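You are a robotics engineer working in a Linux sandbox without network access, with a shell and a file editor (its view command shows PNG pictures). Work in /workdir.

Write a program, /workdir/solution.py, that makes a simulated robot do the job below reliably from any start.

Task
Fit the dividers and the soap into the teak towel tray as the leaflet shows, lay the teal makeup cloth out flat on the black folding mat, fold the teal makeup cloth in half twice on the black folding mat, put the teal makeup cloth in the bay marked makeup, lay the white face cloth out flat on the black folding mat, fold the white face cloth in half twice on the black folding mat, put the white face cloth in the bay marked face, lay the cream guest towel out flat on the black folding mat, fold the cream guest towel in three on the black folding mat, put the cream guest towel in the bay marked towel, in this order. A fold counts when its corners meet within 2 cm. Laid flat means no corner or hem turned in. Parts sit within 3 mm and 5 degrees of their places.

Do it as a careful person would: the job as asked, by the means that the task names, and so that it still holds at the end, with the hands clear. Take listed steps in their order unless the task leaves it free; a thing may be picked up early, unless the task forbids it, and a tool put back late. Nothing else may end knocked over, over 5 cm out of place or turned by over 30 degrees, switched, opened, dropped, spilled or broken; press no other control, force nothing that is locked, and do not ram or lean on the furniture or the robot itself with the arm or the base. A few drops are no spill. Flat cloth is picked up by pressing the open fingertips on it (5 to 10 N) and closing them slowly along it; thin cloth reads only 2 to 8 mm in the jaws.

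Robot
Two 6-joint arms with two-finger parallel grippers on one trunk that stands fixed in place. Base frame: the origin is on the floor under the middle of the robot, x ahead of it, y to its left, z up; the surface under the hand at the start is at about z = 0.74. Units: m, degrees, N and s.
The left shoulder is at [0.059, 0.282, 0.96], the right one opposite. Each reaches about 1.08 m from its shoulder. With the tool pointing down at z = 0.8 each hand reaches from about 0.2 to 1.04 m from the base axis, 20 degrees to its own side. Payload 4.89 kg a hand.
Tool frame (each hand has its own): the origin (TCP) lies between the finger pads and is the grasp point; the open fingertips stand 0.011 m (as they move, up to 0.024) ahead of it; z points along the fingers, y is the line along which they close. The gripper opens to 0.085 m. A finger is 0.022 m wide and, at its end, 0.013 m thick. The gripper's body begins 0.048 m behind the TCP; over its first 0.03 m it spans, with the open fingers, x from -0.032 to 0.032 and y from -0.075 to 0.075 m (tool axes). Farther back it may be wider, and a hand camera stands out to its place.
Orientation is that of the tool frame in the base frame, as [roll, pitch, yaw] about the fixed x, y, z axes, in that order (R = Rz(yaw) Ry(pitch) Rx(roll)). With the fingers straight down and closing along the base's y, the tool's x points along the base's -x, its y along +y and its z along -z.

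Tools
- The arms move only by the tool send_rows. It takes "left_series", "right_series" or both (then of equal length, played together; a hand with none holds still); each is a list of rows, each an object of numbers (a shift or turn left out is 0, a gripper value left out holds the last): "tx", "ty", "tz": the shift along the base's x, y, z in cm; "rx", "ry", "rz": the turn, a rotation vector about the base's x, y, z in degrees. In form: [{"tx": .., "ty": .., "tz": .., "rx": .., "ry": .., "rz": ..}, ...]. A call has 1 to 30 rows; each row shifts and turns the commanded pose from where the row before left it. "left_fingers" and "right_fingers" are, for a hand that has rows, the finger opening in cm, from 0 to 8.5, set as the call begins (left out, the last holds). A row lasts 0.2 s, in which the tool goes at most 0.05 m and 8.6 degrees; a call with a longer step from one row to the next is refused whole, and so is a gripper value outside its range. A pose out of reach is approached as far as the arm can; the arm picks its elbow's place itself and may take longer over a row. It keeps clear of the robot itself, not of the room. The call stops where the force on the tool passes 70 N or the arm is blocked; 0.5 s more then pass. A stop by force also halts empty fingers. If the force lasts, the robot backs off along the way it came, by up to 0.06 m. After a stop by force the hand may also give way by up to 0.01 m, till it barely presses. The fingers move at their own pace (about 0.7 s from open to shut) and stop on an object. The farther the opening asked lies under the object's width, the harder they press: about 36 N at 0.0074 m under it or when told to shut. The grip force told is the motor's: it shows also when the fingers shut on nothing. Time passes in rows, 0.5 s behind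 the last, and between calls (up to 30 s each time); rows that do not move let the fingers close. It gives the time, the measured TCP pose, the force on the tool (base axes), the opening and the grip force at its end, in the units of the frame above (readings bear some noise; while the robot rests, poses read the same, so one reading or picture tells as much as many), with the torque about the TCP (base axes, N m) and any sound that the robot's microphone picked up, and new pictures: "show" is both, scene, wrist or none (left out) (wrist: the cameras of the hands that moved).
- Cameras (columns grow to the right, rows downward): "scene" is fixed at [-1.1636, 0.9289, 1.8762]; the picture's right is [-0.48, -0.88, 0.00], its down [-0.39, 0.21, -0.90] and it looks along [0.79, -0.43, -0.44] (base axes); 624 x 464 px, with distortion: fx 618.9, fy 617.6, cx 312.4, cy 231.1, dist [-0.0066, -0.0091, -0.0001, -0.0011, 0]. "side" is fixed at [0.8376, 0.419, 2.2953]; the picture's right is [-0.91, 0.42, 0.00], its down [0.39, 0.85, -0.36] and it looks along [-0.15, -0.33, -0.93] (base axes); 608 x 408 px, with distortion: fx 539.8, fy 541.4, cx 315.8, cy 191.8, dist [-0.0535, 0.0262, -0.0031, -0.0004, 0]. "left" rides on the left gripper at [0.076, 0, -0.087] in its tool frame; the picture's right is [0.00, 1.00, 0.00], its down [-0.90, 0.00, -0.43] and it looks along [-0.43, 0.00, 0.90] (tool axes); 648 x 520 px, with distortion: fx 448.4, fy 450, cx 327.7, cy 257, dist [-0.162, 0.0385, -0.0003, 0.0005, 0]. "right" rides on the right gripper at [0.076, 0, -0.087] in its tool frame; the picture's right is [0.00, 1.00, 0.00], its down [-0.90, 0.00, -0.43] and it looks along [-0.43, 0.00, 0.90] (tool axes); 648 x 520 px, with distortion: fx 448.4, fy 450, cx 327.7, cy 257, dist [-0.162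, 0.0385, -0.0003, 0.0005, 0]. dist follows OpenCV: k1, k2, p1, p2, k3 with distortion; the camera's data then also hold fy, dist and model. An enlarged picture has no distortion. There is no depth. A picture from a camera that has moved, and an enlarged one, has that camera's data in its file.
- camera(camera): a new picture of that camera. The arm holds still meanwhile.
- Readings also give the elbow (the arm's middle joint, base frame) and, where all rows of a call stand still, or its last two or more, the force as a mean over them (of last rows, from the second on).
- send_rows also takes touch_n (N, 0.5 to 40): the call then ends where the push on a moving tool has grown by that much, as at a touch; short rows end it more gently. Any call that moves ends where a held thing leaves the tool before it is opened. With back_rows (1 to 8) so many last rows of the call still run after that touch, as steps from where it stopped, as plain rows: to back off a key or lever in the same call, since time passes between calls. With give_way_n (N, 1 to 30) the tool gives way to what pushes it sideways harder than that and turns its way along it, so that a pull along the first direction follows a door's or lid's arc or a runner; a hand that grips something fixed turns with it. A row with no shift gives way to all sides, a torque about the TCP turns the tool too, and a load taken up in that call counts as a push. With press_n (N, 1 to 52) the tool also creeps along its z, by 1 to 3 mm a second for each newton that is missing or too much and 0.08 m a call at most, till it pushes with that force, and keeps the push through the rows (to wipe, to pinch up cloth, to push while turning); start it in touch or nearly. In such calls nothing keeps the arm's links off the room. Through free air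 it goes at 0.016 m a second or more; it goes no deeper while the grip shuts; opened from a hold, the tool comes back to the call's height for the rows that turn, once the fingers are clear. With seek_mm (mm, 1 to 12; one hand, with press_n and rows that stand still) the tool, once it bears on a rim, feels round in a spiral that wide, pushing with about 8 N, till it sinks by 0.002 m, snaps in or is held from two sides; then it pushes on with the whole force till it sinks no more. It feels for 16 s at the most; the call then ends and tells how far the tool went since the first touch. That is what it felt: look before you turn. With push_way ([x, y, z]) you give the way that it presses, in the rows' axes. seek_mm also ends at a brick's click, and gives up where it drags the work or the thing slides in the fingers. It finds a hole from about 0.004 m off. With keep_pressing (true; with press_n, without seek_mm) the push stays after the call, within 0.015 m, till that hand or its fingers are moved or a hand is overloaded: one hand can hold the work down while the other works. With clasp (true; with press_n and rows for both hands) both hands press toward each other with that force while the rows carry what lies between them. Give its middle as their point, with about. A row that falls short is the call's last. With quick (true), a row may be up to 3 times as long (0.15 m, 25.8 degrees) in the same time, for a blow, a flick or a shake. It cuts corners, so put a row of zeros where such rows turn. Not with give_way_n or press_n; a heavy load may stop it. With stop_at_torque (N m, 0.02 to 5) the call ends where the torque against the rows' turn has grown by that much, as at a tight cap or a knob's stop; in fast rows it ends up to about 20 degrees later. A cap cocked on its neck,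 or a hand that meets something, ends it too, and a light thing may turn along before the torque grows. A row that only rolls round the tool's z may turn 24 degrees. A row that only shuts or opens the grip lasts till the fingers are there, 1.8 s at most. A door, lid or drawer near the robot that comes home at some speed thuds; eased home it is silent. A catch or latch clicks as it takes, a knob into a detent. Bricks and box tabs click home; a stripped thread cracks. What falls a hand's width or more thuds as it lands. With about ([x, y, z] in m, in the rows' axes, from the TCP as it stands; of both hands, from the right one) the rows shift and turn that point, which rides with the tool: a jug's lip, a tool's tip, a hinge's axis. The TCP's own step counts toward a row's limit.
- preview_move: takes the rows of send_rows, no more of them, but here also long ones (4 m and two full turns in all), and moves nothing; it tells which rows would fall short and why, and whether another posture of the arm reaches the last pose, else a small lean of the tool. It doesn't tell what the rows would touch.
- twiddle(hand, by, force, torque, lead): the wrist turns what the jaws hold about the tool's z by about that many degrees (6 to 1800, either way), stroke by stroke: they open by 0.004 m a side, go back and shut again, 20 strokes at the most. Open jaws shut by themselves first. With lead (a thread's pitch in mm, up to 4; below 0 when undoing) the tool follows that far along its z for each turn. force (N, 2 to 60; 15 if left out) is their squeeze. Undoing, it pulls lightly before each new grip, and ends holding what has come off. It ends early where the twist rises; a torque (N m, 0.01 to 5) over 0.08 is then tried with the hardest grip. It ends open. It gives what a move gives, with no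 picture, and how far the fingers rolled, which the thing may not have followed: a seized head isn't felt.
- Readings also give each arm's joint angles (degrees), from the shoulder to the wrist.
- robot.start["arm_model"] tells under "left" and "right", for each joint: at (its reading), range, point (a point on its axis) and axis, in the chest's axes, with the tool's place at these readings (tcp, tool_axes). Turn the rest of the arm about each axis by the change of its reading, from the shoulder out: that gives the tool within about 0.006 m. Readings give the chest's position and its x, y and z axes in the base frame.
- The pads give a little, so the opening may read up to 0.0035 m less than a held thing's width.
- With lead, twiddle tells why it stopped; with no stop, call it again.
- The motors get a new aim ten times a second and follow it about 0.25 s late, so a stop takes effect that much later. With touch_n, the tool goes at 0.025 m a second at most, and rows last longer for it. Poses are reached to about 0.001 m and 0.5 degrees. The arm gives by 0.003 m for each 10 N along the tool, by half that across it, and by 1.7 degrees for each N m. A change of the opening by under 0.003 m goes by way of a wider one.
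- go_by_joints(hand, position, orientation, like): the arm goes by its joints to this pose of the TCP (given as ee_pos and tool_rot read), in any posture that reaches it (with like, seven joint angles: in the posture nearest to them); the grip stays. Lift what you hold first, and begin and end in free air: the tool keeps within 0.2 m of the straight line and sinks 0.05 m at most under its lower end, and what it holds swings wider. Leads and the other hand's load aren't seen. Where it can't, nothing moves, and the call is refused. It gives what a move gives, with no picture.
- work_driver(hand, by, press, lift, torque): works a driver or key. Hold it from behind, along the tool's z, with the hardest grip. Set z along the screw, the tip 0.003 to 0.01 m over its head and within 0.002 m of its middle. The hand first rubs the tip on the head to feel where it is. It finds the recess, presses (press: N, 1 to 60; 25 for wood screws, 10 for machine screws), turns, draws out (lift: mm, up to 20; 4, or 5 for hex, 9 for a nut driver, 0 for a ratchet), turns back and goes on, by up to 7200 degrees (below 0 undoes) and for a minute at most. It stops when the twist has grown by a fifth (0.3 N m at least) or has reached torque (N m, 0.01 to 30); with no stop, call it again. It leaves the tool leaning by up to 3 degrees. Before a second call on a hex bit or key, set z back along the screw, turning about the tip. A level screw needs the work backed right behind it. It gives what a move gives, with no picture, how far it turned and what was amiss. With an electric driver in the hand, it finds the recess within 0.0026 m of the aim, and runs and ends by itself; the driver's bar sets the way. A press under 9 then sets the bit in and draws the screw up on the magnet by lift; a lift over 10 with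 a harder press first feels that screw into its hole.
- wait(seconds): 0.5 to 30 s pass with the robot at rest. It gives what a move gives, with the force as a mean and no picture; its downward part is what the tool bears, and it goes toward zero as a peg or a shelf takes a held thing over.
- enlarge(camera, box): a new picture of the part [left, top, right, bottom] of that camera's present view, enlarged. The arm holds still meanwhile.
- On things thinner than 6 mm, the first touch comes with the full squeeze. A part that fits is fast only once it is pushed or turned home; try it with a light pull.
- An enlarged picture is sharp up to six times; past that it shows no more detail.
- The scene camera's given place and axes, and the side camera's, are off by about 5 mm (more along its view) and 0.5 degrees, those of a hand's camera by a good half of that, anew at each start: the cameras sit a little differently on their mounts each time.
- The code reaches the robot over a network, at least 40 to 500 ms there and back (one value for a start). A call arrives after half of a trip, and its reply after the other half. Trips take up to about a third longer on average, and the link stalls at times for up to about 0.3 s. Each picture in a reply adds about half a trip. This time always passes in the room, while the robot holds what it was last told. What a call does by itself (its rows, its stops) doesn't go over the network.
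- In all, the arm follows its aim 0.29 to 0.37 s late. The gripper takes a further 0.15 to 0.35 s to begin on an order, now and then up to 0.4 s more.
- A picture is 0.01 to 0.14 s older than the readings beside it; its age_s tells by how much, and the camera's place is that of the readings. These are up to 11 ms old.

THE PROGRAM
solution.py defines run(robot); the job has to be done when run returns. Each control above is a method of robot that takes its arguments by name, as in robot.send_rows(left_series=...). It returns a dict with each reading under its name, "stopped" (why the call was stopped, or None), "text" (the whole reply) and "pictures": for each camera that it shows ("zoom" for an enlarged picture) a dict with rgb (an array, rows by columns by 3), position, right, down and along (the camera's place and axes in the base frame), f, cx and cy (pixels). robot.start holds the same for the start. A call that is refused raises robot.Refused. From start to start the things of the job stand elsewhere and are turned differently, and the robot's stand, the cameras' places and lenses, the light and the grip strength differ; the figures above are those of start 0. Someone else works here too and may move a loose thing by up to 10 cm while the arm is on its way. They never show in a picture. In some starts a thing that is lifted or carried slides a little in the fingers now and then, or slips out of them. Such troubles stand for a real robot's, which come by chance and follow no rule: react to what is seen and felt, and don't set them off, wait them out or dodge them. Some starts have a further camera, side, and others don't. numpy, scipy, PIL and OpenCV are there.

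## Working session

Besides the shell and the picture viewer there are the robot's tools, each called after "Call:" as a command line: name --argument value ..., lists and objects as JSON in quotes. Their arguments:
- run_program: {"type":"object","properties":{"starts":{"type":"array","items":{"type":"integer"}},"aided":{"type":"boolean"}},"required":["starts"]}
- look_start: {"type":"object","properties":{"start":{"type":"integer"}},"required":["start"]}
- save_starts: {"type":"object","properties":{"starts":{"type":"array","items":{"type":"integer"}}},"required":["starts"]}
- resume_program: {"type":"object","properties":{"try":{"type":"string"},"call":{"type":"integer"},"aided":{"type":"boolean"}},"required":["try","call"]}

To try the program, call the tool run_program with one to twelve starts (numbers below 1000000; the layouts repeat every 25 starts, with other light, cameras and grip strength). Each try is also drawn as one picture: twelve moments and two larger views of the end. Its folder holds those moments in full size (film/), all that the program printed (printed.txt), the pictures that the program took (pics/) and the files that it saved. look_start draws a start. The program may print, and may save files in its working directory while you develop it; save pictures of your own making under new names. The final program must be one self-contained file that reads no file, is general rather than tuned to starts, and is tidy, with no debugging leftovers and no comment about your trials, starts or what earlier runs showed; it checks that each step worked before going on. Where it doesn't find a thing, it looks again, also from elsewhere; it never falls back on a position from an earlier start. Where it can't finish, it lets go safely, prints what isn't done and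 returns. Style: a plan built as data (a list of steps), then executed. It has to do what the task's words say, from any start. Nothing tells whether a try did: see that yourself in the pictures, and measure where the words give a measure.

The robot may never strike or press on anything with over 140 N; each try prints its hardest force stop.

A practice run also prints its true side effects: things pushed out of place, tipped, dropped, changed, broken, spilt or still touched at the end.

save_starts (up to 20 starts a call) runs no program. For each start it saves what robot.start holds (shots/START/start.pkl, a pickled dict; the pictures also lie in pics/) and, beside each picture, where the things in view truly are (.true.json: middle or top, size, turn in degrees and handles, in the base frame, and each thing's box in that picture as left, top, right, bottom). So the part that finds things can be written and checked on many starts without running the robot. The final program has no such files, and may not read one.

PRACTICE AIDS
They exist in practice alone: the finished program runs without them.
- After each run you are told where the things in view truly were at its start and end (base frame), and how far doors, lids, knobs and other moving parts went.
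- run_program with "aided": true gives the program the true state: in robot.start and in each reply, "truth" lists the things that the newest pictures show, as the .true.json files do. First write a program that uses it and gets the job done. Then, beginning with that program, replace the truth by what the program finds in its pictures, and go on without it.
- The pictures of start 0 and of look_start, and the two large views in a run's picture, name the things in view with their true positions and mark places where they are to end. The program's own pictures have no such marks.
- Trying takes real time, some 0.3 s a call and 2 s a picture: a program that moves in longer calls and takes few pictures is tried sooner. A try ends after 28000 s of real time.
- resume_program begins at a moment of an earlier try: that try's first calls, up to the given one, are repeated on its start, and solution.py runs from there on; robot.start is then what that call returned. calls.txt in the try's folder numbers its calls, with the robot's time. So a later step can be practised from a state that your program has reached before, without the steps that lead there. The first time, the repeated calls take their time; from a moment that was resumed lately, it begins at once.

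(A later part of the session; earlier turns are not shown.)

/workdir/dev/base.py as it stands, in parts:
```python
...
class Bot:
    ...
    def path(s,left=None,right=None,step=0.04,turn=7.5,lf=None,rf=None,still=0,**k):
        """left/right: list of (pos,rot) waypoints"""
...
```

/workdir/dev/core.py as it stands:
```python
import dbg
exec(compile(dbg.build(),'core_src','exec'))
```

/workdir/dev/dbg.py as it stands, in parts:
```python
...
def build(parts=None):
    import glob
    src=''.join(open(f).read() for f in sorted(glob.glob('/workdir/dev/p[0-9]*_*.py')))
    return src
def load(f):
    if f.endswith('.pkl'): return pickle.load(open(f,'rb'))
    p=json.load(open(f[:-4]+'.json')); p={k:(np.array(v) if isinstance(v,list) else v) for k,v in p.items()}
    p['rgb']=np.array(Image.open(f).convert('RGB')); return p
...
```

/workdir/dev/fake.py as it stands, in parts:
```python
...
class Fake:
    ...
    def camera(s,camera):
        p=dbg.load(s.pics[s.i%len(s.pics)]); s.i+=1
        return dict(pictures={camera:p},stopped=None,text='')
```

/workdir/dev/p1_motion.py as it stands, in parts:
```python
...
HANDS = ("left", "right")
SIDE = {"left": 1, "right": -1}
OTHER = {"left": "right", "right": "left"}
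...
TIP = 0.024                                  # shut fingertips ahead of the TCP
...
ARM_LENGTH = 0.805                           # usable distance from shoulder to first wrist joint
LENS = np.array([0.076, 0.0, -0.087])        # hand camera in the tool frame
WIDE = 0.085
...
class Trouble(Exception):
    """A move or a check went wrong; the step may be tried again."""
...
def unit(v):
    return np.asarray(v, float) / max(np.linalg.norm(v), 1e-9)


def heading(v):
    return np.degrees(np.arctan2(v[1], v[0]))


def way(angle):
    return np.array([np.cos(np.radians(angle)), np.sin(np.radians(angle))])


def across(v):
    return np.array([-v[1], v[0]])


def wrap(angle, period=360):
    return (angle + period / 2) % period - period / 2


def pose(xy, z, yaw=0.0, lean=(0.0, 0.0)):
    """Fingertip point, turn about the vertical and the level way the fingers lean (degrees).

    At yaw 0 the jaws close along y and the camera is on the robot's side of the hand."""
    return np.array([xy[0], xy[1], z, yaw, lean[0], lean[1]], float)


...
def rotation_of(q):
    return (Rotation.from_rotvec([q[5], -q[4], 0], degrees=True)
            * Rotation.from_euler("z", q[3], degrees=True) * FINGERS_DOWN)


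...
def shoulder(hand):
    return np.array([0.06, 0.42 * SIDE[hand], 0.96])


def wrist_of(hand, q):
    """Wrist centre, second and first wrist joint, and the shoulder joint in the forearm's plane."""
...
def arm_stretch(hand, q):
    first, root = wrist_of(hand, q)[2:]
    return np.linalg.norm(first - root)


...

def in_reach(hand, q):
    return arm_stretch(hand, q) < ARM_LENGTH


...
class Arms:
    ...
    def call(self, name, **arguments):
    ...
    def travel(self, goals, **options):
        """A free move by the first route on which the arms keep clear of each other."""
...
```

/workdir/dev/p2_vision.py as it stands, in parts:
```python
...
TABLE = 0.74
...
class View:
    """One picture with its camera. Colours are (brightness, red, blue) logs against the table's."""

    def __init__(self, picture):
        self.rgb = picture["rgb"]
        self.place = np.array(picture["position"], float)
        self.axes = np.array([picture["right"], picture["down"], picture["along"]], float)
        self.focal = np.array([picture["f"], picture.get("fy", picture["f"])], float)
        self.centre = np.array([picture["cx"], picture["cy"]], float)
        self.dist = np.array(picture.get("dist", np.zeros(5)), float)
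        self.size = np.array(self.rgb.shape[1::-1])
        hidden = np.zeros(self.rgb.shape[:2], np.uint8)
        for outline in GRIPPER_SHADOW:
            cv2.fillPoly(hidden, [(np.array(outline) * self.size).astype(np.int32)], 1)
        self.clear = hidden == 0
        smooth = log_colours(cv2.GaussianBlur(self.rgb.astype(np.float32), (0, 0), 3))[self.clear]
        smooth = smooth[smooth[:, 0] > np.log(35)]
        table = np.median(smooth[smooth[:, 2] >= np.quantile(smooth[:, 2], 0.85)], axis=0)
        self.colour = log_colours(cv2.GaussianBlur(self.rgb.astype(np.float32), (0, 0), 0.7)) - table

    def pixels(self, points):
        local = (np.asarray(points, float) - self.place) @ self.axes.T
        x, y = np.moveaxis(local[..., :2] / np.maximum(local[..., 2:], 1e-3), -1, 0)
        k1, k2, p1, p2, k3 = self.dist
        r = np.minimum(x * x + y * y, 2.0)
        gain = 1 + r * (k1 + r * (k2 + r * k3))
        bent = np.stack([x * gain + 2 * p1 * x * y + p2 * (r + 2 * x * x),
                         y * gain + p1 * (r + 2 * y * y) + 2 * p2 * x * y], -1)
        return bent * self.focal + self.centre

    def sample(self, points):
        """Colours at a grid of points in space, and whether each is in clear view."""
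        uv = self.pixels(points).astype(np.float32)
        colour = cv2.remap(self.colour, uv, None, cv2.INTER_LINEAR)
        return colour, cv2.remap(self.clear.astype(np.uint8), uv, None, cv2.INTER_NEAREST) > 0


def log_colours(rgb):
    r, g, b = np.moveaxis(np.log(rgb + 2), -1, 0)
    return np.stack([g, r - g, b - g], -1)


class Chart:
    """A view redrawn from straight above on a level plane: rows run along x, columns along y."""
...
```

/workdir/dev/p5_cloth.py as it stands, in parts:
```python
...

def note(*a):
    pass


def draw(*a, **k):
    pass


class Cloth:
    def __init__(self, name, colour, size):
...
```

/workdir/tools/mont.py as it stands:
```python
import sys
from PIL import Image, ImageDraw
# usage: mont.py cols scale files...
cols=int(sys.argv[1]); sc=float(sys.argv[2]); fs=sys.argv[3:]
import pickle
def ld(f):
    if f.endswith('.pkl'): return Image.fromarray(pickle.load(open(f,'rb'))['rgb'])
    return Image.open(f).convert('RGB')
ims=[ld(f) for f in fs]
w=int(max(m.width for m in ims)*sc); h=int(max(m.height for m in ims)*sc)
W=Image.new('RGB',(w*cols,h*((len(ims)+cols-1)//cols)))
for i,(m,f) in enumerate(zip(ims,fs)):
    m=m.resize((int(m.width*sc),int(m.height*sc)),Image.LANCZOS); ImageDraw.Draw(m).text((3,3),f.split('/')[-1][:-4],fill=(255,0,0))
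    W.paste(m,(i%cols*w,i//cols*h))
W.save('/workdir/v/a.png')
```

View /workdir/start0/pics/000_side.png

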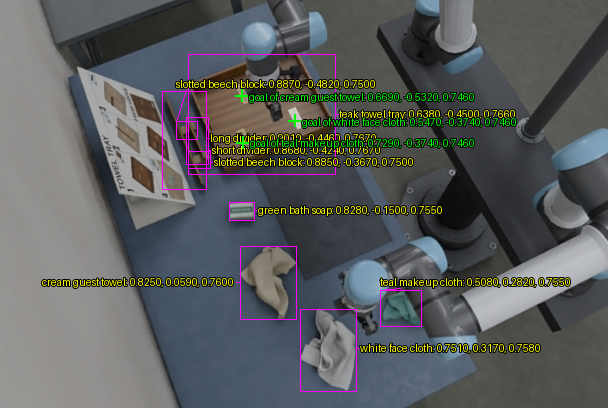

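```bash
cd /workdir; ls runs runs/003* runs/004* runs/004*/pics; python -c "
import json
for t in json.load(open('shots/0/pics/000_side.true.json'))['things']: print(t)
print({k:v for k,v in json.load(open('shots/0/pics/000_side.true.json')).items() if k!='things'})"; cat tools/summ.py
```

```text
runs:
003_start0
004_start0
005_start0
006_start3
006_start4
006_start5
006_start6
006_start7
006_start8
007_start3
007_start4
007_start5
007_start6
007_start7
007_start8
008_start0
008_start1
008_start10
008_start11
008_start12
008_start13
008_start14
008_start15
008_start16
008_start18
008_start2
008_start9
009_start4

runs/003_start0:
calls.txt
film
film.png
pics
printed.txt
solution.py

runs/004_start0:
calls.txt
cream.pkl
d1.pkl
d2.pkl
film
film.png
leaf.pkl
log.txt
pics
printed.txt
s.pkl
solution.py
t1.pkl
t2.pkl
teal.pkl
white.pkl

runs/004_start0/pics:
000_left.json
000_left.png
000_right.json
000_right.png
000_scene.json
000_scene.png
000_side.json
000_side.png
002_left.json
002_left.png
004_left.json
004_left.png
007_left.json
007_left.png
008_zoom.json
008_zoom.png
010_right.json
010_right.png
012_right.json
012_right.png
013_zoom.json
013_zoom.png
016_right.json
016_right.png
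017_zoom.json
017_zoom.png
019_right.json
019_right.png
021_right.json
021_right.png
024_right.json
024_right.png
025_zoom.json
025_zoom.png
026_zoom.json
026_zoom.png
027_zoom.json
027_zoom.png
028_zoom.json
028_zoom.png
{'name': 'long divider', 'centre': [0.901, -0.446, 0.767], 'size': [0.357, 0.012, 0.046], 'yaw': -89.0, 'tilt': 0, 'foot_top_z': [0.744, 0.79], 'box': [162, 91, 206, 189]}
{'name': 'short divider', 'centre': [0.868, -0.424, 0.767], 'size': [0.157, 0.006, 0.046], 'yaw': -89.0, 'tilt': 0, 'foot_top_z': [0.744, 0.79], 'box': [186, 117, 208, 164]}
{'name': 'green bath soap', 'centre': [0.828, -0.15, 0.755], 'size': [0.072, 0.046, 0.03], 'yaw': 159.0, 'tilt': 0, 'foot_top_z': [0.74, 0.77], 'box': [229, 202, 254, 220]}
{'name': 'teal makeup cloth', 'centre': [0.508, 0.282, 0.755], 'corners': [[0.586, 0.317, 0.753], [0.476, 0.365, 0.755], [0.467, 0.195, 0.749], [0.557, 0.165, 0.742]], 'top_z': 0.783, 'box': [380, 290, 421, 326]}
{'name': 'black folding mat', 'top': [0.595, -0.07, 0.743], 'size': [0.38, 0.29], 'yaw': -90.0}
{'name': 'bay marked makeup', 'top': [0.729, -0.374, 0.746], 'size': [0.158, 0.176], 'yaw': -90.0}
{'name': 'white face cloth', 'centre': [0.751, 0.317, 0.758], 'corners': [[0.843, 0.314, 0.741], [0.76, 0.443, 0.741], [0.678, 0.318, 0.744], [0.739, 0.212, 0.756]], 'top_z': 0.796, 'box': [300, 309, 356, 391]}
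{'name': 'bay marked face', 'top': [0.547, -0.374, 0.746], 'size': [0.158, 0.176], 'yaw': -90.0}
{'name': 'cream guest towel', 'centre': [0.825, 0.059, 0.76], 'corners': [[0.906, 0.022, 0.745], [0.855, 0.187, 0.741], [0.743, 0.061, 0.748], [0.8, -0.024, 0.742]], 'top_z': 0.794, 'box': [240, 246, 296, 319]}
{'name': 'bay marked towel', 'top': [0.669, -0.532, 0.746], 'size': [0.146, 0.296], 'yaw': -90.0}
{'name': 'teak towel tray', 'centre': [0.638, -0.45, 0.766], 'size': [0.326, 0.374, 0.052], 'yaw': -90.0, 'tilt': 0, 'foot_top_z': [0.74, 0.792], 'box': [188, 54, 335, 174]}
{'name': 'slotted beech block', 'centre': [0.885, -0.367, 0.75], 'size': [0.028, 0.062, 0.02], 'yaw': -89.0, 'tilt': 0, 'foot_top_z': [0.74, 0.76], 'box': [188, 151, 210, 168]}
{'name': 'slotted beech block', 'centre': [0.887, -0.482, 0.75], 'size': [0.028, 0.062, 0.02], 'yaw': -89.0, 'tilt': 0, 'foot_top_z': [0.74, 0.76], 'box': [176, 121, 197, 139]}
{'time_s': 0.0}
import json,glob,pickle,numpy as np
for s in range(25):
    T={}
    for f in glob.glob(f'shots/{s}/pics/*.true.json'):
        for t in json.load(open(f))['things']:
            T[t['name']]=t
    m=np.array(T['black folding mat']['top']) if 'black folding mat' in T else None
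    def r(n):
        if n not in T: return '      -      '
        p=np.array(T[n].get('centre',T[n].get('top')))-m
        return f"{p[0]:+.2f},{p[1]:+.2f}"+(f"/{T[n]['yaw']:.0f}" if 'yaw' in T[n] else '')
    if m is None: print(s,'nomat'); continue
    print(s,m,T['black folding mat']['yaw'],*[r(n) for n in ['teak towel tray','long divider','green bath soap','teal makeup cloth','white face cloth','cream guest towel','leaflet']])
```

```bash
cd /workdir; ls runs/007_start4 runs/009_start4 runs/009_start4/pics | head -80; python tools/grid.py 007 0.42 'd*.jpg' 5 3 4 5
```

```text
runs/007_start4:
calls.txt
d001_c2_v.jpg
d002_c12_v.jpg
d003_c22_v.jpg
d004_c34_v.jpg
film
film.png
log.txt
pics
printed.txt
solution.py

runs/009_start4:
calls.txt
d001_c2_v.jpg
d002_c101_v.jpg
film
film.png
log.txt
pics
printed.txt
solution.py

runs/009_start4/pics:
048_right.json
048_right.png
056_right.json
056_right.png
063_right.json
063_right.png
073_right.json
073_right.png
086_right.json
086_right.png
096_right.json
096_right.png
105_right.json
105_right.png
115_right.json
115_right.png
123_right.json
123_right.png
132_right.json
132_right.png
144_right.json
144_right.png
154_right.json
154_right.png
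161_right.json
161_right.png
166_right.json
166_right.png
(1510, 1005)
```

View /workdir/v/a.png

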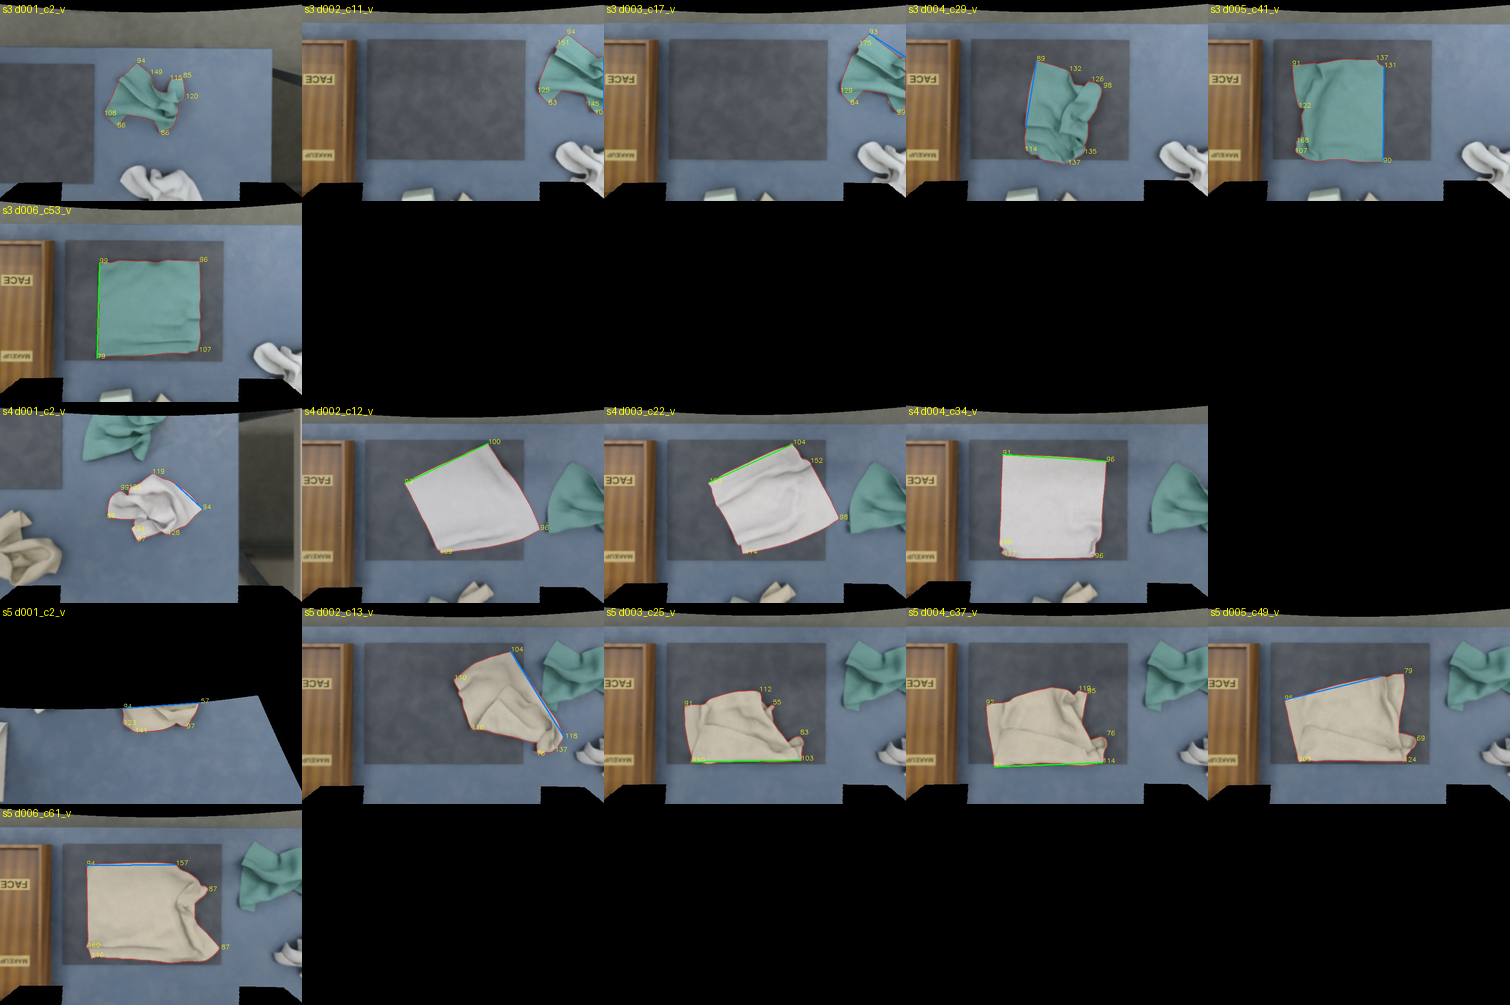

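```bash
cd /workdir; grep -n "RES" runs/009_start4/log.txt; sed -n 18,36p runs/009_start4/log.txt | cut -c1-330; grep -h -o "fell short.*\|falls short.*" runs/008*/log.txt | cut -c1-200 | sort | uniq -c | sort -rn | head; python - <<'E'
import pickle
s=pickle.load(open('shots/0/start.pkl','rb'))
print(s['arm_model']['left'])
E
```

```text
8:# RES 0.12 0.03 7 fast 0.0 31.9 4.0
15:# RES 0.12 0.03 7 rows 0.0024 4.2 6.6
24:# RES 0.12 0.03 7 pre 0.0022 38.9 4.3
36:# RES 0.12 0.03 7 step 0.0019 31.6 9.0
45:# RES 0.12 0.02 7 pre 0.0024 8.5 8.0
54:# RES 0.12 0.03 4 pre 0.0028 6.1 7.9
63:# RES 0.022 0.03 7 fast 0.0 31.4 3.1
71:# RES 0.022 0.03 7 rows 0.0 31.3 2.2
80:# RES 0.022 0.03 7 pre 0.0022 38.7 3.8
92:# RES 0.022 0.03 7 step 0.0074 31.4 8.3
101:# RES 0.022 0.02 7 pre 0.0016 1.7 8.0
109:# RES 0.022 0.03 4 pre 0.0027 5.1 7.9
15 t=106.5 (7) 2 {'right_fingers': 3.5, 'press_n': 3} R [0.6469,-0.1204,0.7673] [-180,0,-90] F[0.0,-0.3,4.5] w0.0355 g0.7 
16 t=107.7 (3) 1  R [0.6473,-0.1195,0.7951] [-180,0,-90] F[-0.5,0.2,0.8] w0.0355 g0.0 
17 t=109.8 (3) 2 {'right_fingers': 3.0} R [0.6468,-0.0834,0.7754] [180,0,-90] F[0.1,0.8,0.1] w0.0303 g0.0 
18 t=111.5 (4) 4 {'touch_n': 3} R [0.647,-0.0835,0.7677] [180,0,-90] F[-0.2,0.0,1.5] w0.0303 g0.0 TOUCH
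19 t=112.8 (3) 2 {'press_n': 7} R [0.6471,-0.0834,0.7675] [180,0,-90] F[-1.4,-0.4,8.9] w0.0303 g0.7 
20 t=115.8 (10) 4 {'right_fingers': 0, 'press_n': 7} R [0.6473,-0.0832,0.7681] [-180,0,-90] F[-2.4,-1.5,7.8] w0.0022 g38.9 
# RES 0.12 0.03 7 pre 0.0022 38.9 4.3
21 t=117.0 (6) 1 {'show': 'wrist'} R [0.647,-0.0831,0.7805] [-180,0,-90] F[-0.1,-0.9,0.7] w0.0022 g38.8 
22 t=118.3 (4) 1  R [0.6469,-0.0831,0.7684] [-180,0,-90] F[-2.4,0.0,7.5] w0.0022 g38.4 
23 t=120.3 (5) 2 {'right_fingers': 3.5, 'press_n': 3} R [0.6472,-0.0831,0.7675] [-180,0,-90] F[0.6,-0.3,2.0] w0.0351 g0.0 
24 t=121.5 (2) 1  R [0.6464,-0.0819,0.7964] [-180,0,-90] F[-0.3,0.2,0.0] w0.0351 g0.0 
25 t=123.5 (2) 2 {'right_fingers': 3.0} R [0.6458,-0.0462,0.777] [-180,0,-90] F[0.3,-0.2,0.5] w0.0297 g0.1 
26 t=125.2 (3) 4 {'touch_n': 3} R [0.6462,-0.0467,0.7679] [180,0,-90] F[-1.0,1.0,2.1] w0.0297 g0.4 TOUCH
27 t=126.6 (3) 2 {'press_n': 7} R [0.6462,-0.0468,0.7678] [-180,0,-90] F[-1.4,1.2,7.0] w0.0297 g0.4 
28 t=128.8 (4) 1 {'right_fingers': np.float64(2.3), 'press_n': 7} R [0.6463,-0.0471,0.7683] [-180,0,-90] F[-1.6,1.1,7.3] w0.0207 g2.7 
29 t=131.1 (6) 1 {'right_fingers': np.float64(1.6), 'press_n': 7} R [0.6465,-0.0467,0.7684] [-180,0,-90] F[0.1,-0.8,6.5] w0.0144 g0.0 
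30 t=132.7 (6) 1 {'right_fingers': np.float64(0.9), 'press_n': 7} R [0.6466,-0.0467,0.7684] [180,0,-90] F[-1.3,0.2,7.5] w0.0069 g1.5 
31 t=134.2 (4) 1 {'right_fingers': 0, 'press_n': 7} R [0.647,-0.0466,0.7682] [-180,0,-90] F[-0.4,0.0,5.4] w0.0019 g31.6 
# RES 0.12 0.03 7 step 0.0019 31.6 9.0
      9 fell short of its aim
{'at': [0.29, 18.18, 0.0, 81.38, 99.57, 89.98, 0.28], 'range': [[-170.0, 170.0], [-95.0, 112.0], [0.0, 0.0], [2.0, 164.0], [-66.0, 273.0], [-170.0, 170.0], [-175.0, 175.0]], 'point': [[0.06, 0.42, 0.0], [0.0593, 0.282, 0.0], [0.0593, 0.282, 0.0], [0.1926, 0.4123, 0.4038], [0.5791, 0.4104, 0.3387], [0.5785, 0.2834, 0.3387], [0.6785, 0.2828, 0.2387]], 'axis': [[0.0, 0.0, -1.0], [0.0051, 1.0, 0.0], [0.0, 0.0, 0.0], [0.0051, 1.0, 0.0], [-0.0051, -1.0, 0.0], [1.0, -0.0051, 0.0002], [-0.0002, 0.0003, 1.0]], 'slides': [False, False, False, False, False, False, False], 'tcp': [0.6785, 0.2828, 0.0967], 'tool_axes': [[-1.0, 0.0001, -0.0002], [0.0001, 1.0, -0.0003], [0.0002, -0.0003, -1.0]]}
```

```bash
cd /workdir; python tools/mont.py 4 0.55 runs/009_start4/pics/{063,096,123,132,144,154,161,166}_right.png
```

```text
(no output)
```

View /workdir/v/a.png

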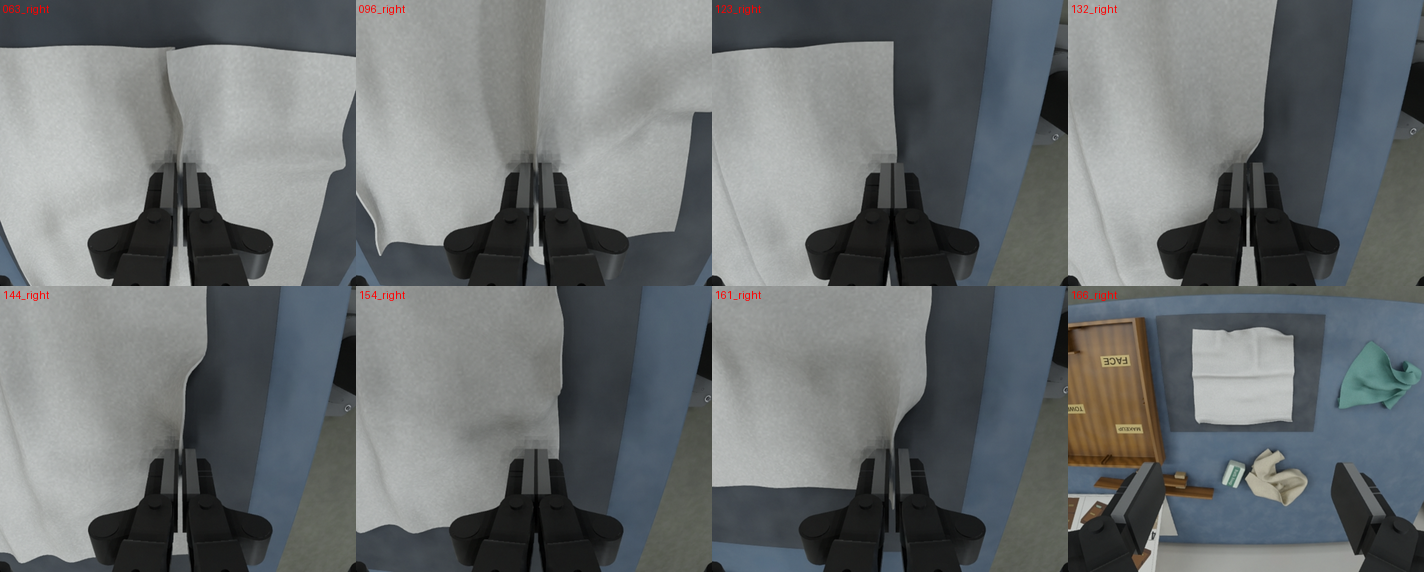

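```bash
cd /workdir; cat > dev/truth.py <<'E'
import json,glob,numpy as np
def things(s):
    T={}
    for f in glob.glob(f'/workdir/shots/{s}/pics/*.true.json'):
        for t in json.load(open(f))['things']: T[t['name']]=t
    return T
E
python - <<'E'
import sys; sys.path.insert(0,'dev')
from core import *; import truth
for s in range(25):
    T=truth.things(s); o=[s]
    tr=T.get('teak towel tray')
    o.append(tr and (tr['centre'][:2],tr['yaw']))
    for n in ('long divider','short divider','green bath soap'):
        if n in T:
            c=T[n]['centre']; o.append(f"{c[0]:.3f},{c[1]:.3f}/{T[n]['yaw']:.0f} R{arm_stretch('right',pose(c,0.77,90)):.2f} L{arm_stretch('left',pose(c,0.77,90)):.2f}")
    print(*o,sep=' | ')
E
```

```text
0 | ([0.638, -0.45], -90.0) | 0.901,-0.446/-89 R0.73 L1.10 | 0.868,-0.424/-89 R0.70 L1.06 | 0.828,-0.150/159 R0.71 L0.85
1 | None | 0.947,-0.036/-84 R0.86 L0.89 | 0.912,-0.017/-84 R0.84 L0.85 | 0.877,0.241/9 R0.95 L0.73
2 | ([0.688, -0.6], -90.0) | 0.968,-0.569/-79 R0.81 L1.24 | 0.932,-0.554/-79 R0.78 L1.20 | 0.867,-0.261/-63 R0.72 L0.95
3 | None | 0.898,-0.253/-85 R0.75 L0.97 | 0.864,-0.234/-85 R0.72 L0.93 | 0.834,-0.032/99 R0.76 L0.79
4 | None | 0.959,-0.332/-95 R0.80 L1.07 | 0.928,-0.307/-95 R0.77 L1.03 | 0.916,-0.094/-21 R0.81 L0.89
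5 | ([0.688, -0.45], -90.0) | 0.942,-0.426/-87 R0.78 L1.12 | 0.908,-0.405/-87 R0.74 L1.08 | 0.941,-0.179/-55 R0.81 L0.96
6 | ([0.688, -0.35], -90.0) | 0.944,-0.377/-94 R0.78 L1.09 | 0.913,-0.352/-94 R0.75 L1.05 | 0.877,-0.075/-100 R0.78 L0.85
7 | ([0.588, -0.4], -90.0) | 0.872,-0.356/-84 R0.71 L1.02 | 0.837,-0.337/-84 R0.67 L0.98 | 0.826,-0.032/64 R0.75 L0.78
8 | None | 0.900,-0.460/-95 R0.73 L1.11 | 0.869,-0.435/-95 R0.70 L1.07 | 0.809,-0.155/-113 R0.69 L0.84
9 | ([0.688, -0.3], -90.0) | 0.945,-0.203/-88 R0.80 L0.98 | 0.911,-0.181/-88 R0.78 L0.94 | 0.923,0.038/105 R0.87 L0.84
10 | ([0.688, -0.4], -90.0) | 0.966,-0.299/-92 R0.81 L1.05 | 0.933,-0.275/-92 R0.78 L1.01 | 0.890,-0.102/-3 R0.78 L0.87
11 | ([0.538, -0.45], -90.0) | 0.793,-0.446/-96 R0.63 L1.03 | 0.762,-0.420/-96 R0.59 L0.99 | 0.728,-0.086/26 R0.64 L0.73
12 | ([0.688, -0.4], -90.0) | 1.001,-0.313/-91 R0.84 L1.09 | 0.921,-0.339/-95 R0.76 L1.04 | 0.882,-0.078/15 R0.78 L0.86
13 | None | 0.964,-0.395/-88 R0.80 L1.11 | 0.931,-0.373/-88 R0.77 L1.07 | 0.923,-0.070/-51 R0.83 L0.89
14 | None | 0.989,-0.509/-89 R0.83 L1.21 | 0.955,-0.488/-89 R0.79 L1.17 | 0.936,-0.248/-87 R0.79 L1.00
15 | ([0.688, -0.5], -90.0) | 0.993,-0.556/-91 R0.84 L1.25 | 0.912,-0.418/-91 R0.75 L1.09 | 0.903,-0.241/96 R0.76 L0.97
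16 | ([0.688, -0.5], -90.0) | 0.947,-0.424/-97 R0.78 L1.12 | 0.917,-0.398/-97 R0.75 L1.08 | 0.869,-0.163/-25 R0.74 L0.89
17 | ([0.588, -0.35], -90.0) | 0.844,-0.338/-86 R0.68 L0.99 | 0.810,-0.318/-86 R0.65 L0.95 | 0.823,-0.032/-80 R0.75 L0.78
18 | ([0.638, -0.35], -90.0) | 0.899,-0.330/-90 R0.74 L1.02 | 0.866,-0.308/-90 R0.71 L0.98 | 0.860,-0.012/43 R0.79 L0.80
19 | None | 0.961,-0.215/-88 R0.82 L1.00 | 0.927,-0.194/-88 R0.79 L0.96 | 0.855,0.039/-180 R0.81 L0.78
20 | ([0.688, -0.4], -90.0) | 0.945,-0.379/-95 R0.78 L1.09 | 0.914,-0.354/-95 R0.75 L1.05 | 0.932,-0.048/-87 R0.84 L0.88
21 | None | 0.945,-0.303/-86 R0.79 L1.04 | 0.911,-0.282/-86 R0.76 L1.00 | 0.834,-0.168/102 R0.71 L0.87
22 | ([0.688, -0.3], -90.0) | 0.951,-0.157/-94 R0.82 L0.96 | 0.919,-0.132/-94 R0.80 L0.92 | 0.863,0.034/-33 R0.82 L0.78
23 | ([0.638, -0.45], -90.0) | 0.901,-0.464/-91 R0.74 L1.12 | 0.868,-0.441/-91 R0.70 L1.08 | 0.834,-0.195/79 R0.70 L0.88
24 | ([0.588, -0.35], -90.0) | 0.856,-0.341/-90 R0.69 L1.00 | 0.823,-0.318/-90 R0.66 L0.96 | 0.790,-0.033/161 R0.72 L0.75
```

```bash
cd /workdir; python tools/mont.py 3 0.75 runs/004_start0/{t1,t2,d1,d2,leaf,s}.pkl
```

```text
(no output)
```

View /workdir/v/a.png

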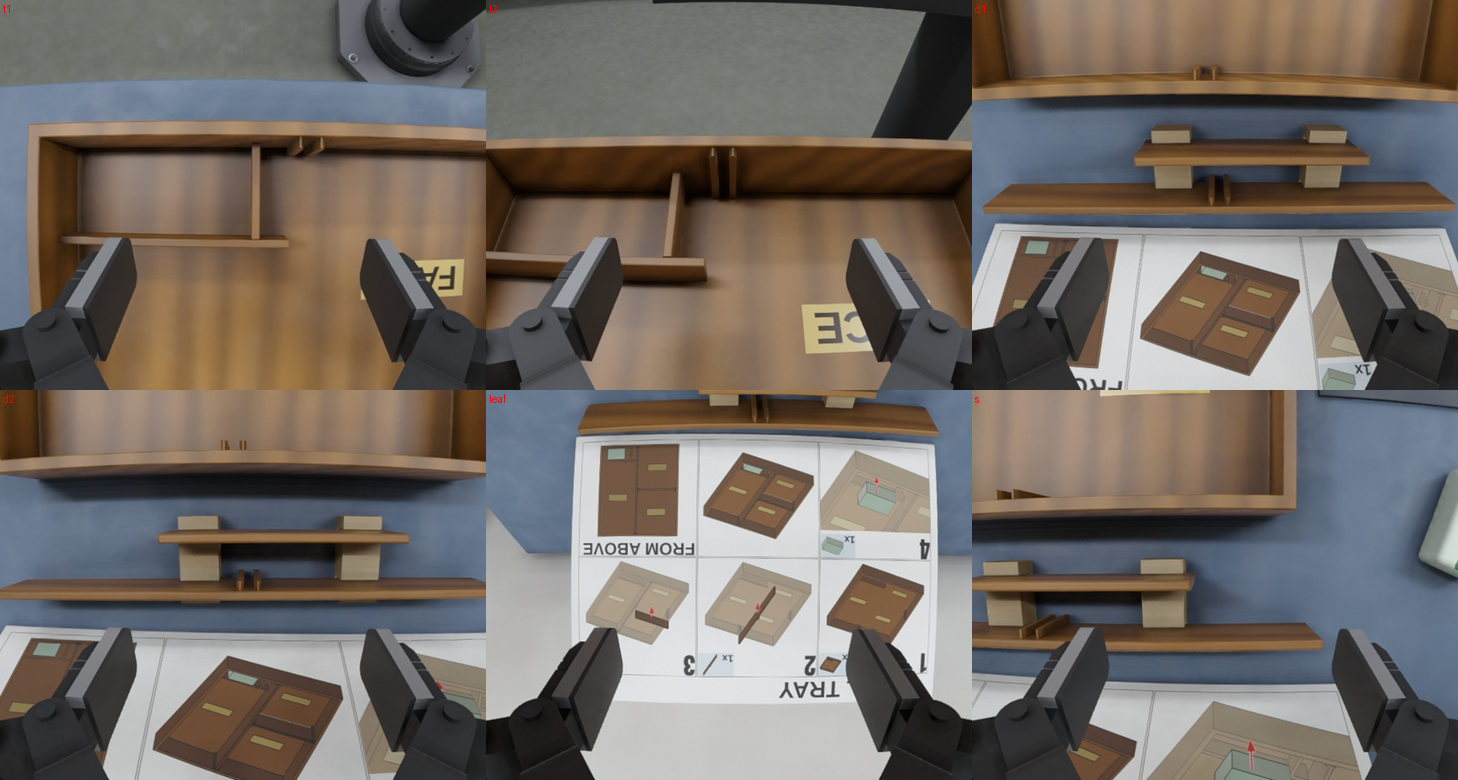

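```bash
cd /workdir; python - <<'E'
import sys; sys.path.insert(0,'dev')
import truth,numpy as np
for s in range(25):
    T=truth.things(s); m=T.get('black folding mat')
    if not m: continue
    m=np.array(m['top'])
    print(s,m,[ (n[11:],(np.array(T[n]['top'])-m).round(3)[:2].tolist()) for n in T if n.startswith('bay')][:3] if s%3==0 else len([n for n in T if n.startswith('bay')]), {tuple((np.array(T[n]['top'])-m).round(3)[:2].tolist()) for n in T if n=='bay marked face'},end=' ; ')
E
echo; cat runs/004_start0/pics/019_right.json | head -c 700
```

```text
0 [ 0.595 -0.07   0.743] [('makeup', [0.134, -0.304]), ('face', [-0.048, -0.304]), ('towel', [0.074, -0.462])] {(-0.048, -0.304)} ; 1 [0.645 0.28  0.743] 1 set() ; 2 [ 0.645 -0.22   0.743] 3 {(-0.048, -0.304)} ; 3 [0.595 0.03  0.743] [('makeup', [0.134, -0.304]), ('face', [-0.048, -0.304]), ('towel', [0.074, -0.462])] {(-0.048, -0.304)} ; 4 [ 0.645 -0.07   0.743] 3 {(-0.048, -0.304)} ; 5 [ 0.645 -0.07   0.743] 3 {(-0.048, -0.304)} ; 6 [0.645 0.03  0.743] [('makeup', [0.134, -0.304]), ('face', [-0.048, -0.304]), ('towel', [0.074, -0.462])] {(-0.048, -0.304)} ; 7 [ 0.545 -0.02   0.743] 3 {(-0.048, -0.304)} ; 8 [ 0.595 -0.07   0.743] 3 {(-0.048, -0.304)} ; 9 [0.645 0.08  0.743] [('makeup', [0.134, -0.304]), ('face', [-0.048, -0.304]), ('towel', [0.074, -0.462])] {(-0.048, -0.304)} ; 10 [ 0.645 -0.02   0.743] 3 {(-0.048, -0.304)} ; 11 [ 0.495 -0.07   0.743] 3 {(-0.048, -0.304)} ; 12 [ 0.645 -0.02   0.743] [('makeup', [0.134, -0.304]), ('face', [-0.048, -0.304]), ('towel', [0.074, -0.462])] {(-0.048, -0.304)} ; 13 [ 0.645 -0.02   0.743] 3 {(-0.048, -0.304)} ; 14 [ 0.695 -0.17   0.743] 3 {(-0.048, -0.304)} ; 15 [ 0.645 -0.12   0.743] [('makeup', [0.134, -0.304]), ('face', [-0.048, -0.304]), ('towel', [0.074, -0.462])] {(-0.048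, -0.304)} ; 16 [ 0.645 -0.12   0.743] 3 {(-0.048, -0.304)} ; 18 [0.595 0.03  0.743] [('makeup', [0.134, -0.304]), ('face', [-0.048, -0.304]), ('towel', [0.074, -0.462])] {(-0.048, -0.304)} ; 19 [0.645 0.08  0.743] 3 {(-0.048, -0.304)} ; 20 [ 0.645 -0.02   0.743] 3 {(-0.048, -0.304)} ; 21 [ 0.645 -0.02   0.743] [('makeup', [0.134, -0.304]), ('face', [-0.048, -0.304]), ('towel', [0.074, -0.462])] {(-0.048, -0.304)} ; 22 [0.645 0.08  0.743] 3 {(-0.048, -0.304)} ; 23 [ 0.595 -0.07   0.743] 3 {(-0.048, -0.304)} ; 24 [0.545 0.03  0.743] [('makeup', [0.134, -0.304]), ('face', [-0.048, -0.304]), ('towel', [0.074, -0.462])] {(-0.048, -0.304)} ; 
{"position": [0.8508, -0.4463, 0.9897], "right": [-0.0009, 1.0, -0.002], "down": [0.9784, 0.0013, 0.2067], "along": [0.2067, -0.0017, -0.9784], "f": 448.4, "cx": 327.7, "cy": 257.0, "fy": 450.0, "dist": [-0.162, 0.0385, -0.0003, 0.0005, 0], "model": "radial", "age_s": 0.086}
```

```bash
cd /workdir; python - <<'E'
s=open('dev/p2_vision.py').read()
s=s.replace('''    def __init__(self, picture):
        self.rgb = picture["rgb"]
        self.place = np.array(picture["position"], float)
        self.axes = np.array([picture["right"], picture["down"], picture["along"]], float)
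''','''    def __init__(self, picture, mount=np.zeros(6)):
        self.rgb = picture["rgb"]
        self.told = (np.array(picture["position"], float),
                     Rotation.from_matrix([picture["right"], picture["down"], picture["along"]]))
        self.place, self.axes = self.camera(mount)
''')
s=s.replace('''    def pixels(self, points):''','''    def camera(self, mount):
        """The camera's place and axes, corrected by a shift and a turn on its mount."""
        place, turn = self.told
        return place + turn.inv().apply(mount[:3]), (Rotation.from_rotvec(mount[3:]) * turn).as_matrix()

    def pixels(self, points):''')
s=s.replace('''

def log_colours(rgb):''','''
    def edges(self, points, outward, contrast, reach):
        """Where the contrast falls most steeply near each point: which points have such an edge, and its rays."""
        steps = np.linspace(-reach - 0.002, reach + 0.002, 2 * int((reach + 0.002) / 0.00025) + 1)
        lines = points[:, None] + steps[:, None] * outward[:, None]
        shade = cv2.remap(self.rgb.astype(np.float32) @ np.float32(contrast), self.pixels(lines).astype(np.float32),
                          None, cv2.INTER_CUBIC)
        pixel = np.linalg.norm(points.mean(0) - self.place) / self.focal[0]
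        fall = -ndimage.gaussian_filter1d(shade, max(2, 0.9 * pixel / 0.00025), axis=1, order=1)
        best = 6 + fall[:, 6:-6].argmax(1)
        before, peak, after = (fall[np.arange(len(points)), best + k] for k in (-1, 0, 1))
        offset = steps[best] + 0.00025 * np.clip((after - before) / (4 * peak - 2 * before - 2 * after + 1e-9), -1, 1)
        good = self.sample(lines)[1].all(1) & (peak * pixel / 0.00025 > 3.5) & (peak >= np.maximum(before, after))
        return good, ((points + offset[:, None] * outward - self.place) @ self.axes.T)[good]


def log_colours(rgb):''')
s+='''

class Box:
    """An upright box: its middle and turn on the table, its half sizes and the heights of its foot and top."""

    def __init__(self, middle, yaw, half, foot, top):
        self.middle, self.yaw, self.half, self.foot, self.top = np.array(middle, float), yaw, np.array(half), foot, top
        self.support = 0.0

    def at(self, along, aside=0.0):
        return self.middle + along * way(self.yaw) + aside * way(self.yaw + 90)

    def silhouette(self, eye):
        """Points on the outline that the box shows to a camera, and the side that each belongs to."""
        points, sides = [], []
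        for side in range(4):
            out, reach, span = way(self.yaw + 90 * side), self.half[side % 2], self.half[1 - side % 2]
            z = self.foot if (eye[:2] - self.middle) @ out > reach else self.top
            for t in np.linspace(-1, 1, max(8, int(span / 0.003))) * (0.95 * span - 0.0015):
                points.append([*(self.middle + reach * out + t * across(out)), z])
                sides.append(side)
        return np.array(points), np.array(sides)

    def fit(self, views, contrast, reaches=(0.01, 0.004, 0.002), mounts=None):
        """Moves the box onto the edges that the views show.

        With mounts, a mount for each view, these are corrected too. Sets support: the part of the outline found."""
        free = [] if mounts is None else list({id(m): m for m in mounts}.values())
        for reach in reaches:
            found, total = [], 0
            for view in views:
                points, sides = self.silhouette(view.place)
                outward = np.c_[way(self.yaw + 90 * sides).T, np.zeros(len(sides))]
                good, rays = view.edges(points, outward, contrast, reach)
                found.append((rays, points[good, 2], sides[good]))
                total += view.sample(points[None])[1].sum()

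            def misses(values):
                for k, mount in enumerate(free):
                    mount[:] = values[3 + 6 * k:9 + 6 * k] / 1000
                gaps = [values[3:] / 10, (values[:3] - guess[:3]) / 100]
                for k, (view, (rays, z, sides)) in enumerate(zip(views, found)):
                    if free:
                        view.place, view.axes = view.camera(mounts[k])
                    sight = rays @ view.axes
                    xy = view.place[:2] + sight[:, :2] * ((z - view.place[2]) / sight[:, 2])[:, None]
                    out = way(values[2] + 90 * sides).T
                    gaps.append(((1000 * xy - values[:2]) * out).sum(1) - 1000 * self.half[sides % 2])
                return np.concatenate(gaps)

            guess = np.concatenate([1000 * self.middle, [self.yaw], *(1000 * m for m in free)])
            values = optimize.least_squares(misses, guess, loss="cauchy", f_scale=200 * reach, max_nfev=40).x
            self.middle, self.yaw = values[:2] / 1000, values[2]
            self.gaps = misses(values)[len(values):]
            self.support = (np.abs(self.gaps) < 1).sum() / max(total, 1)
        return self


def best_place(chart, inside, outside, half, yaws, margin=0.012, allowed=None):
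    """Where a rectangle best covers the one mask and is ringed by the other: score, middle and turn."""
    size = int(np.ceil((np.linalg.norm(half) + margin) / chart.cell))
    xy = chart.cell * np.moveaxis(np.mgrid[-size:size + 1, -size:size + 1], 0, -1)
    best = (-np.inf, None, None)
    for yaw in yaws:
        beyond = np.maximum(np.abs(xy @ way(yaw)) - half[0], np.abs(xy @ way(yaw + 90)) - half[1])
        score = sum(cv2.filter2D((mask & chart.seen).astype(np.float32), -1, np.float32(part / part.sum()),
                                 borderType=cv2.BORDER_CONSTANT)
                    for mask, part in ((inside, beyond <= 0), (outside, (beyond > 0) & (beyond < margin)))) / 2
        if allowed is not None:
            score = score * allowed
        index = np.unravel_index(score.argmax(), score.shape)
        if score[index] > best[0]:
            best = (float(score[index]), chart.xy[index], float(yaw))
    return best


def is_mat(c):
    return (np.abs(c.light + 0.45) < 0.25) & (np.abs(c.red - 0.11) < 0.1) & (np.abs(c.blue + 0.1) < 0.08)
'''
open('dev/p2_vision.py','w').write(s)

s=open('dev/p1_motion.py').read()
s=s.replace('''def in_reach(hand, q):
    return arm_stretch(hand, q) < ARM_LENGTH
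''','''def wrist_roll(hand, q):
    """The angle of the arm's last joint."""
    wrist, second = wrist_of(hand, q)[:2]
    roll = -heading(rotation_of(q).inv().apply(second - wrist) * (1, -1, 1))
    return q[3] + wrap(-roll - q[3])


def in_reach(hand, q, length=ARM_LENGTH):
    return arm_stretch(hand, q) < length and abs(wrist_roll(hand, q)) < 168
''')
open('dev/p1_motion.py','w').write(s)
E
cat > dev/p3_eyes.py <<'E'


MAT = 0.743
MAT_HALF = np.array([0.145, 0.19])
DARK_ON_BLUE = (0, -0.4, -0.6)
WOOD_ON_BLUE = (0.6, 0, -0.6)


def note(*a):
    pass


def draw(*a, **k):
    pass


def lookout(hand, target, distance, yaw=0.0, z=TABLE):
    """The pose in reach from which the clear part of the hand's picture shows the target most steeply."""
    sight = np.array([-0.25, 0, 0.968])
    out = unit(np.asarray(target) - shoulder(hand)[:2])
    for tilt in range(0, 60, 2):
        q = pose((0, 0), 0, yaw, tilt * out - 14.5 * way(yaw))
        turn = rotation_of(q)
        q[:3] = np.append(target, z) - turn.apply(distance * sight + LENS - (0, 0, TIP))
        if arm_stretch(hand, q) < ARM_LENGTH - 0.01:
            break
    return q


class Eyes:
    """The two hand cameras, and the mat by which they are calibrated."""

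    def __init__(self, arms):
        self.arms = arms
        self.mounts = {h: np.zeros(6) for h in HANDS}
        self.mat = np.array([0.6, 0.0])

    def parked(self, hand):
        return pose((max(self.mat[0] - 0.2, 0.4), self.mat[1] + SIDE[hand] * 0.42), 1.02, -60 * SIDE[hand])

    def take(self, hand):
        return View(self.arms.call("camera", camera=hand)["pictures"][hand], self.mounts[hand])

    def view(self, hand, target, distance, yaw=0.0, z=TABLE):
        self.arms.travel({hand: lookout(hand, target, distance, yaw, z), OTHER[hand]: self.parked(OTHER[hand])},
                         fingers={hand: WIDE})
        return self.take(hand)

    def find_mat(self):
        for hand, target in (("left", (0.6, 0.05)), ("right", (0.6, -0.15)), ("left", (0.65, 0.3))):
            chart = Chart(self.view(hand, target, 0.66), target, (0.36, 0.52), MAT, 0.003)
            score, middle, yaw = best_place(chart, is_mat(chart), ~is_mat(chart), MAT_HALF, range(-12, 13, 3))
            note("mat", score, middle, yaw)
            if score > 0.75:
                return Box(middle, yaw, MAT_HALF, TABLE, MAT)
        raise Trouble("the mat is not in sight")

    def calibrate(self):
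        """Finds the mat, and from several views of its edges how each camera sits on its hand."""
        mat = self.find_mat()
        self.mat = mat.middle
        shots = [(h, distance, yaw * SIDE[h]) for h in HANDS for distance, yaw in ((0.5, 40), (0.36, -25), (0.48, -100))]
        views = [self.view(h, self.mat, distance, yaw) for h, distance, yaw in shots]
        mat.fit(views, DARK_ON_BLUE, (0.016, 0.006, 0.003, 0.002), [self.mounts[shot[0]] for shot in shots])
        note("calibrated", mat.middle, mat.yaw, mat.support, np.median(np.abs(mat.gaps)), [1000 * m for m in self.mounts.values()])
        if mat.support < 0.5:
            raise Trouble("the mat's edges don't agree between the views")
        self.mat = mat.middle
E
sed -i '/^MAT = 0.743/d;/^MAT_HALF/d' dev/p5_cloth.py; python - <<'E'
s=open('/workdir/dev/p5_cloth.py').read()
s=s.replace('''def note(*a):
    pass


def draw(*a, **k):
    pass


''','')
open('/workdir/dev/p5_cloth.py','w').write(s)
import sys; sys.path.insert(0,'/workdir/dev')
from core import *; import dbg,glob,re
# check wrist roll against logged joint 6
for y in (0,45,90,-90,170,-170): print(y, round(wrist_roll('right',pose((0.65,-0.3),1.0,y)),1), round(wrist_roll('right',pose((0.65,0.1),1.0,y)),1), round(wrist_roll('left',pose((0.65,-0.1),1.0,y,(20,-10))),1))
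for f in sorted(glob.glob('runs/008_start*/pics/*_left.png'))[2::9][:6]:
    v=View(dbg.load(f)); c=Chart(v,(0.62,0.05),(0.36,0.52),MAT,0.003)
    r=best_place(c,is_mat(c),~is_mat(c),MAT_HALF,range(-12,13,3)); 
    b=Box(r[1],r[2],MAT_HALF,TABLE,MAT).fit([v],DARK_ON_BLUE)
    print(f,r,b.middle,b.yaw,b.support)
E
```

```text
0 -1.4 31.6 -31.9
45 -46.4 -13.4 -76.9
90 268.6 -58.4 238.1
-90 88.6 -238.4 58.1
170 188.6 221.6 158.1
-170 -191.4 -158.4 -221.9
runs/008_start1/pics/000_left.png (0.5700276494026184, array([0.647, 0.364]), 0.0) [0.64774189 0.3639995 ] -0.040050605914050894 0.3924050632911392
runs/008_start10/pics/032_left.png (0.8065184354782104, array([ 0.644, -0.023]), 0.0) [ 0.6433072  -0.02285718] 0.5286899684549222 0.536036036036036
runs/008_start12/pics/002_left.png (0.7814550995826721, array([0.644, 0.013]), 0.0) [0.64408657 0.01300333] -0.10049248817224184 0.6206896551724138
runs/008_start13/pics/049_left.png (0.8171175122261047, array([ 0.644, -0.017]), 0.0) [ 0.64433915 -0.01584682] -0.04500037958320571 0.5585585585585585
runs/008_start16/pics/002_left.png (0.5361876487731934, array([0.788, 0.109]), 9.0) [0.78500149 0.1115445 ] 5.218867129472685 0.08558558558558559
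runs/008_start9/pics/002_left.png (0.8595308065414429, array([0.641, 0.085]), 0.0) [0.64360153 0.08019138] 0.013929315675252513 0.8848167539267016
```

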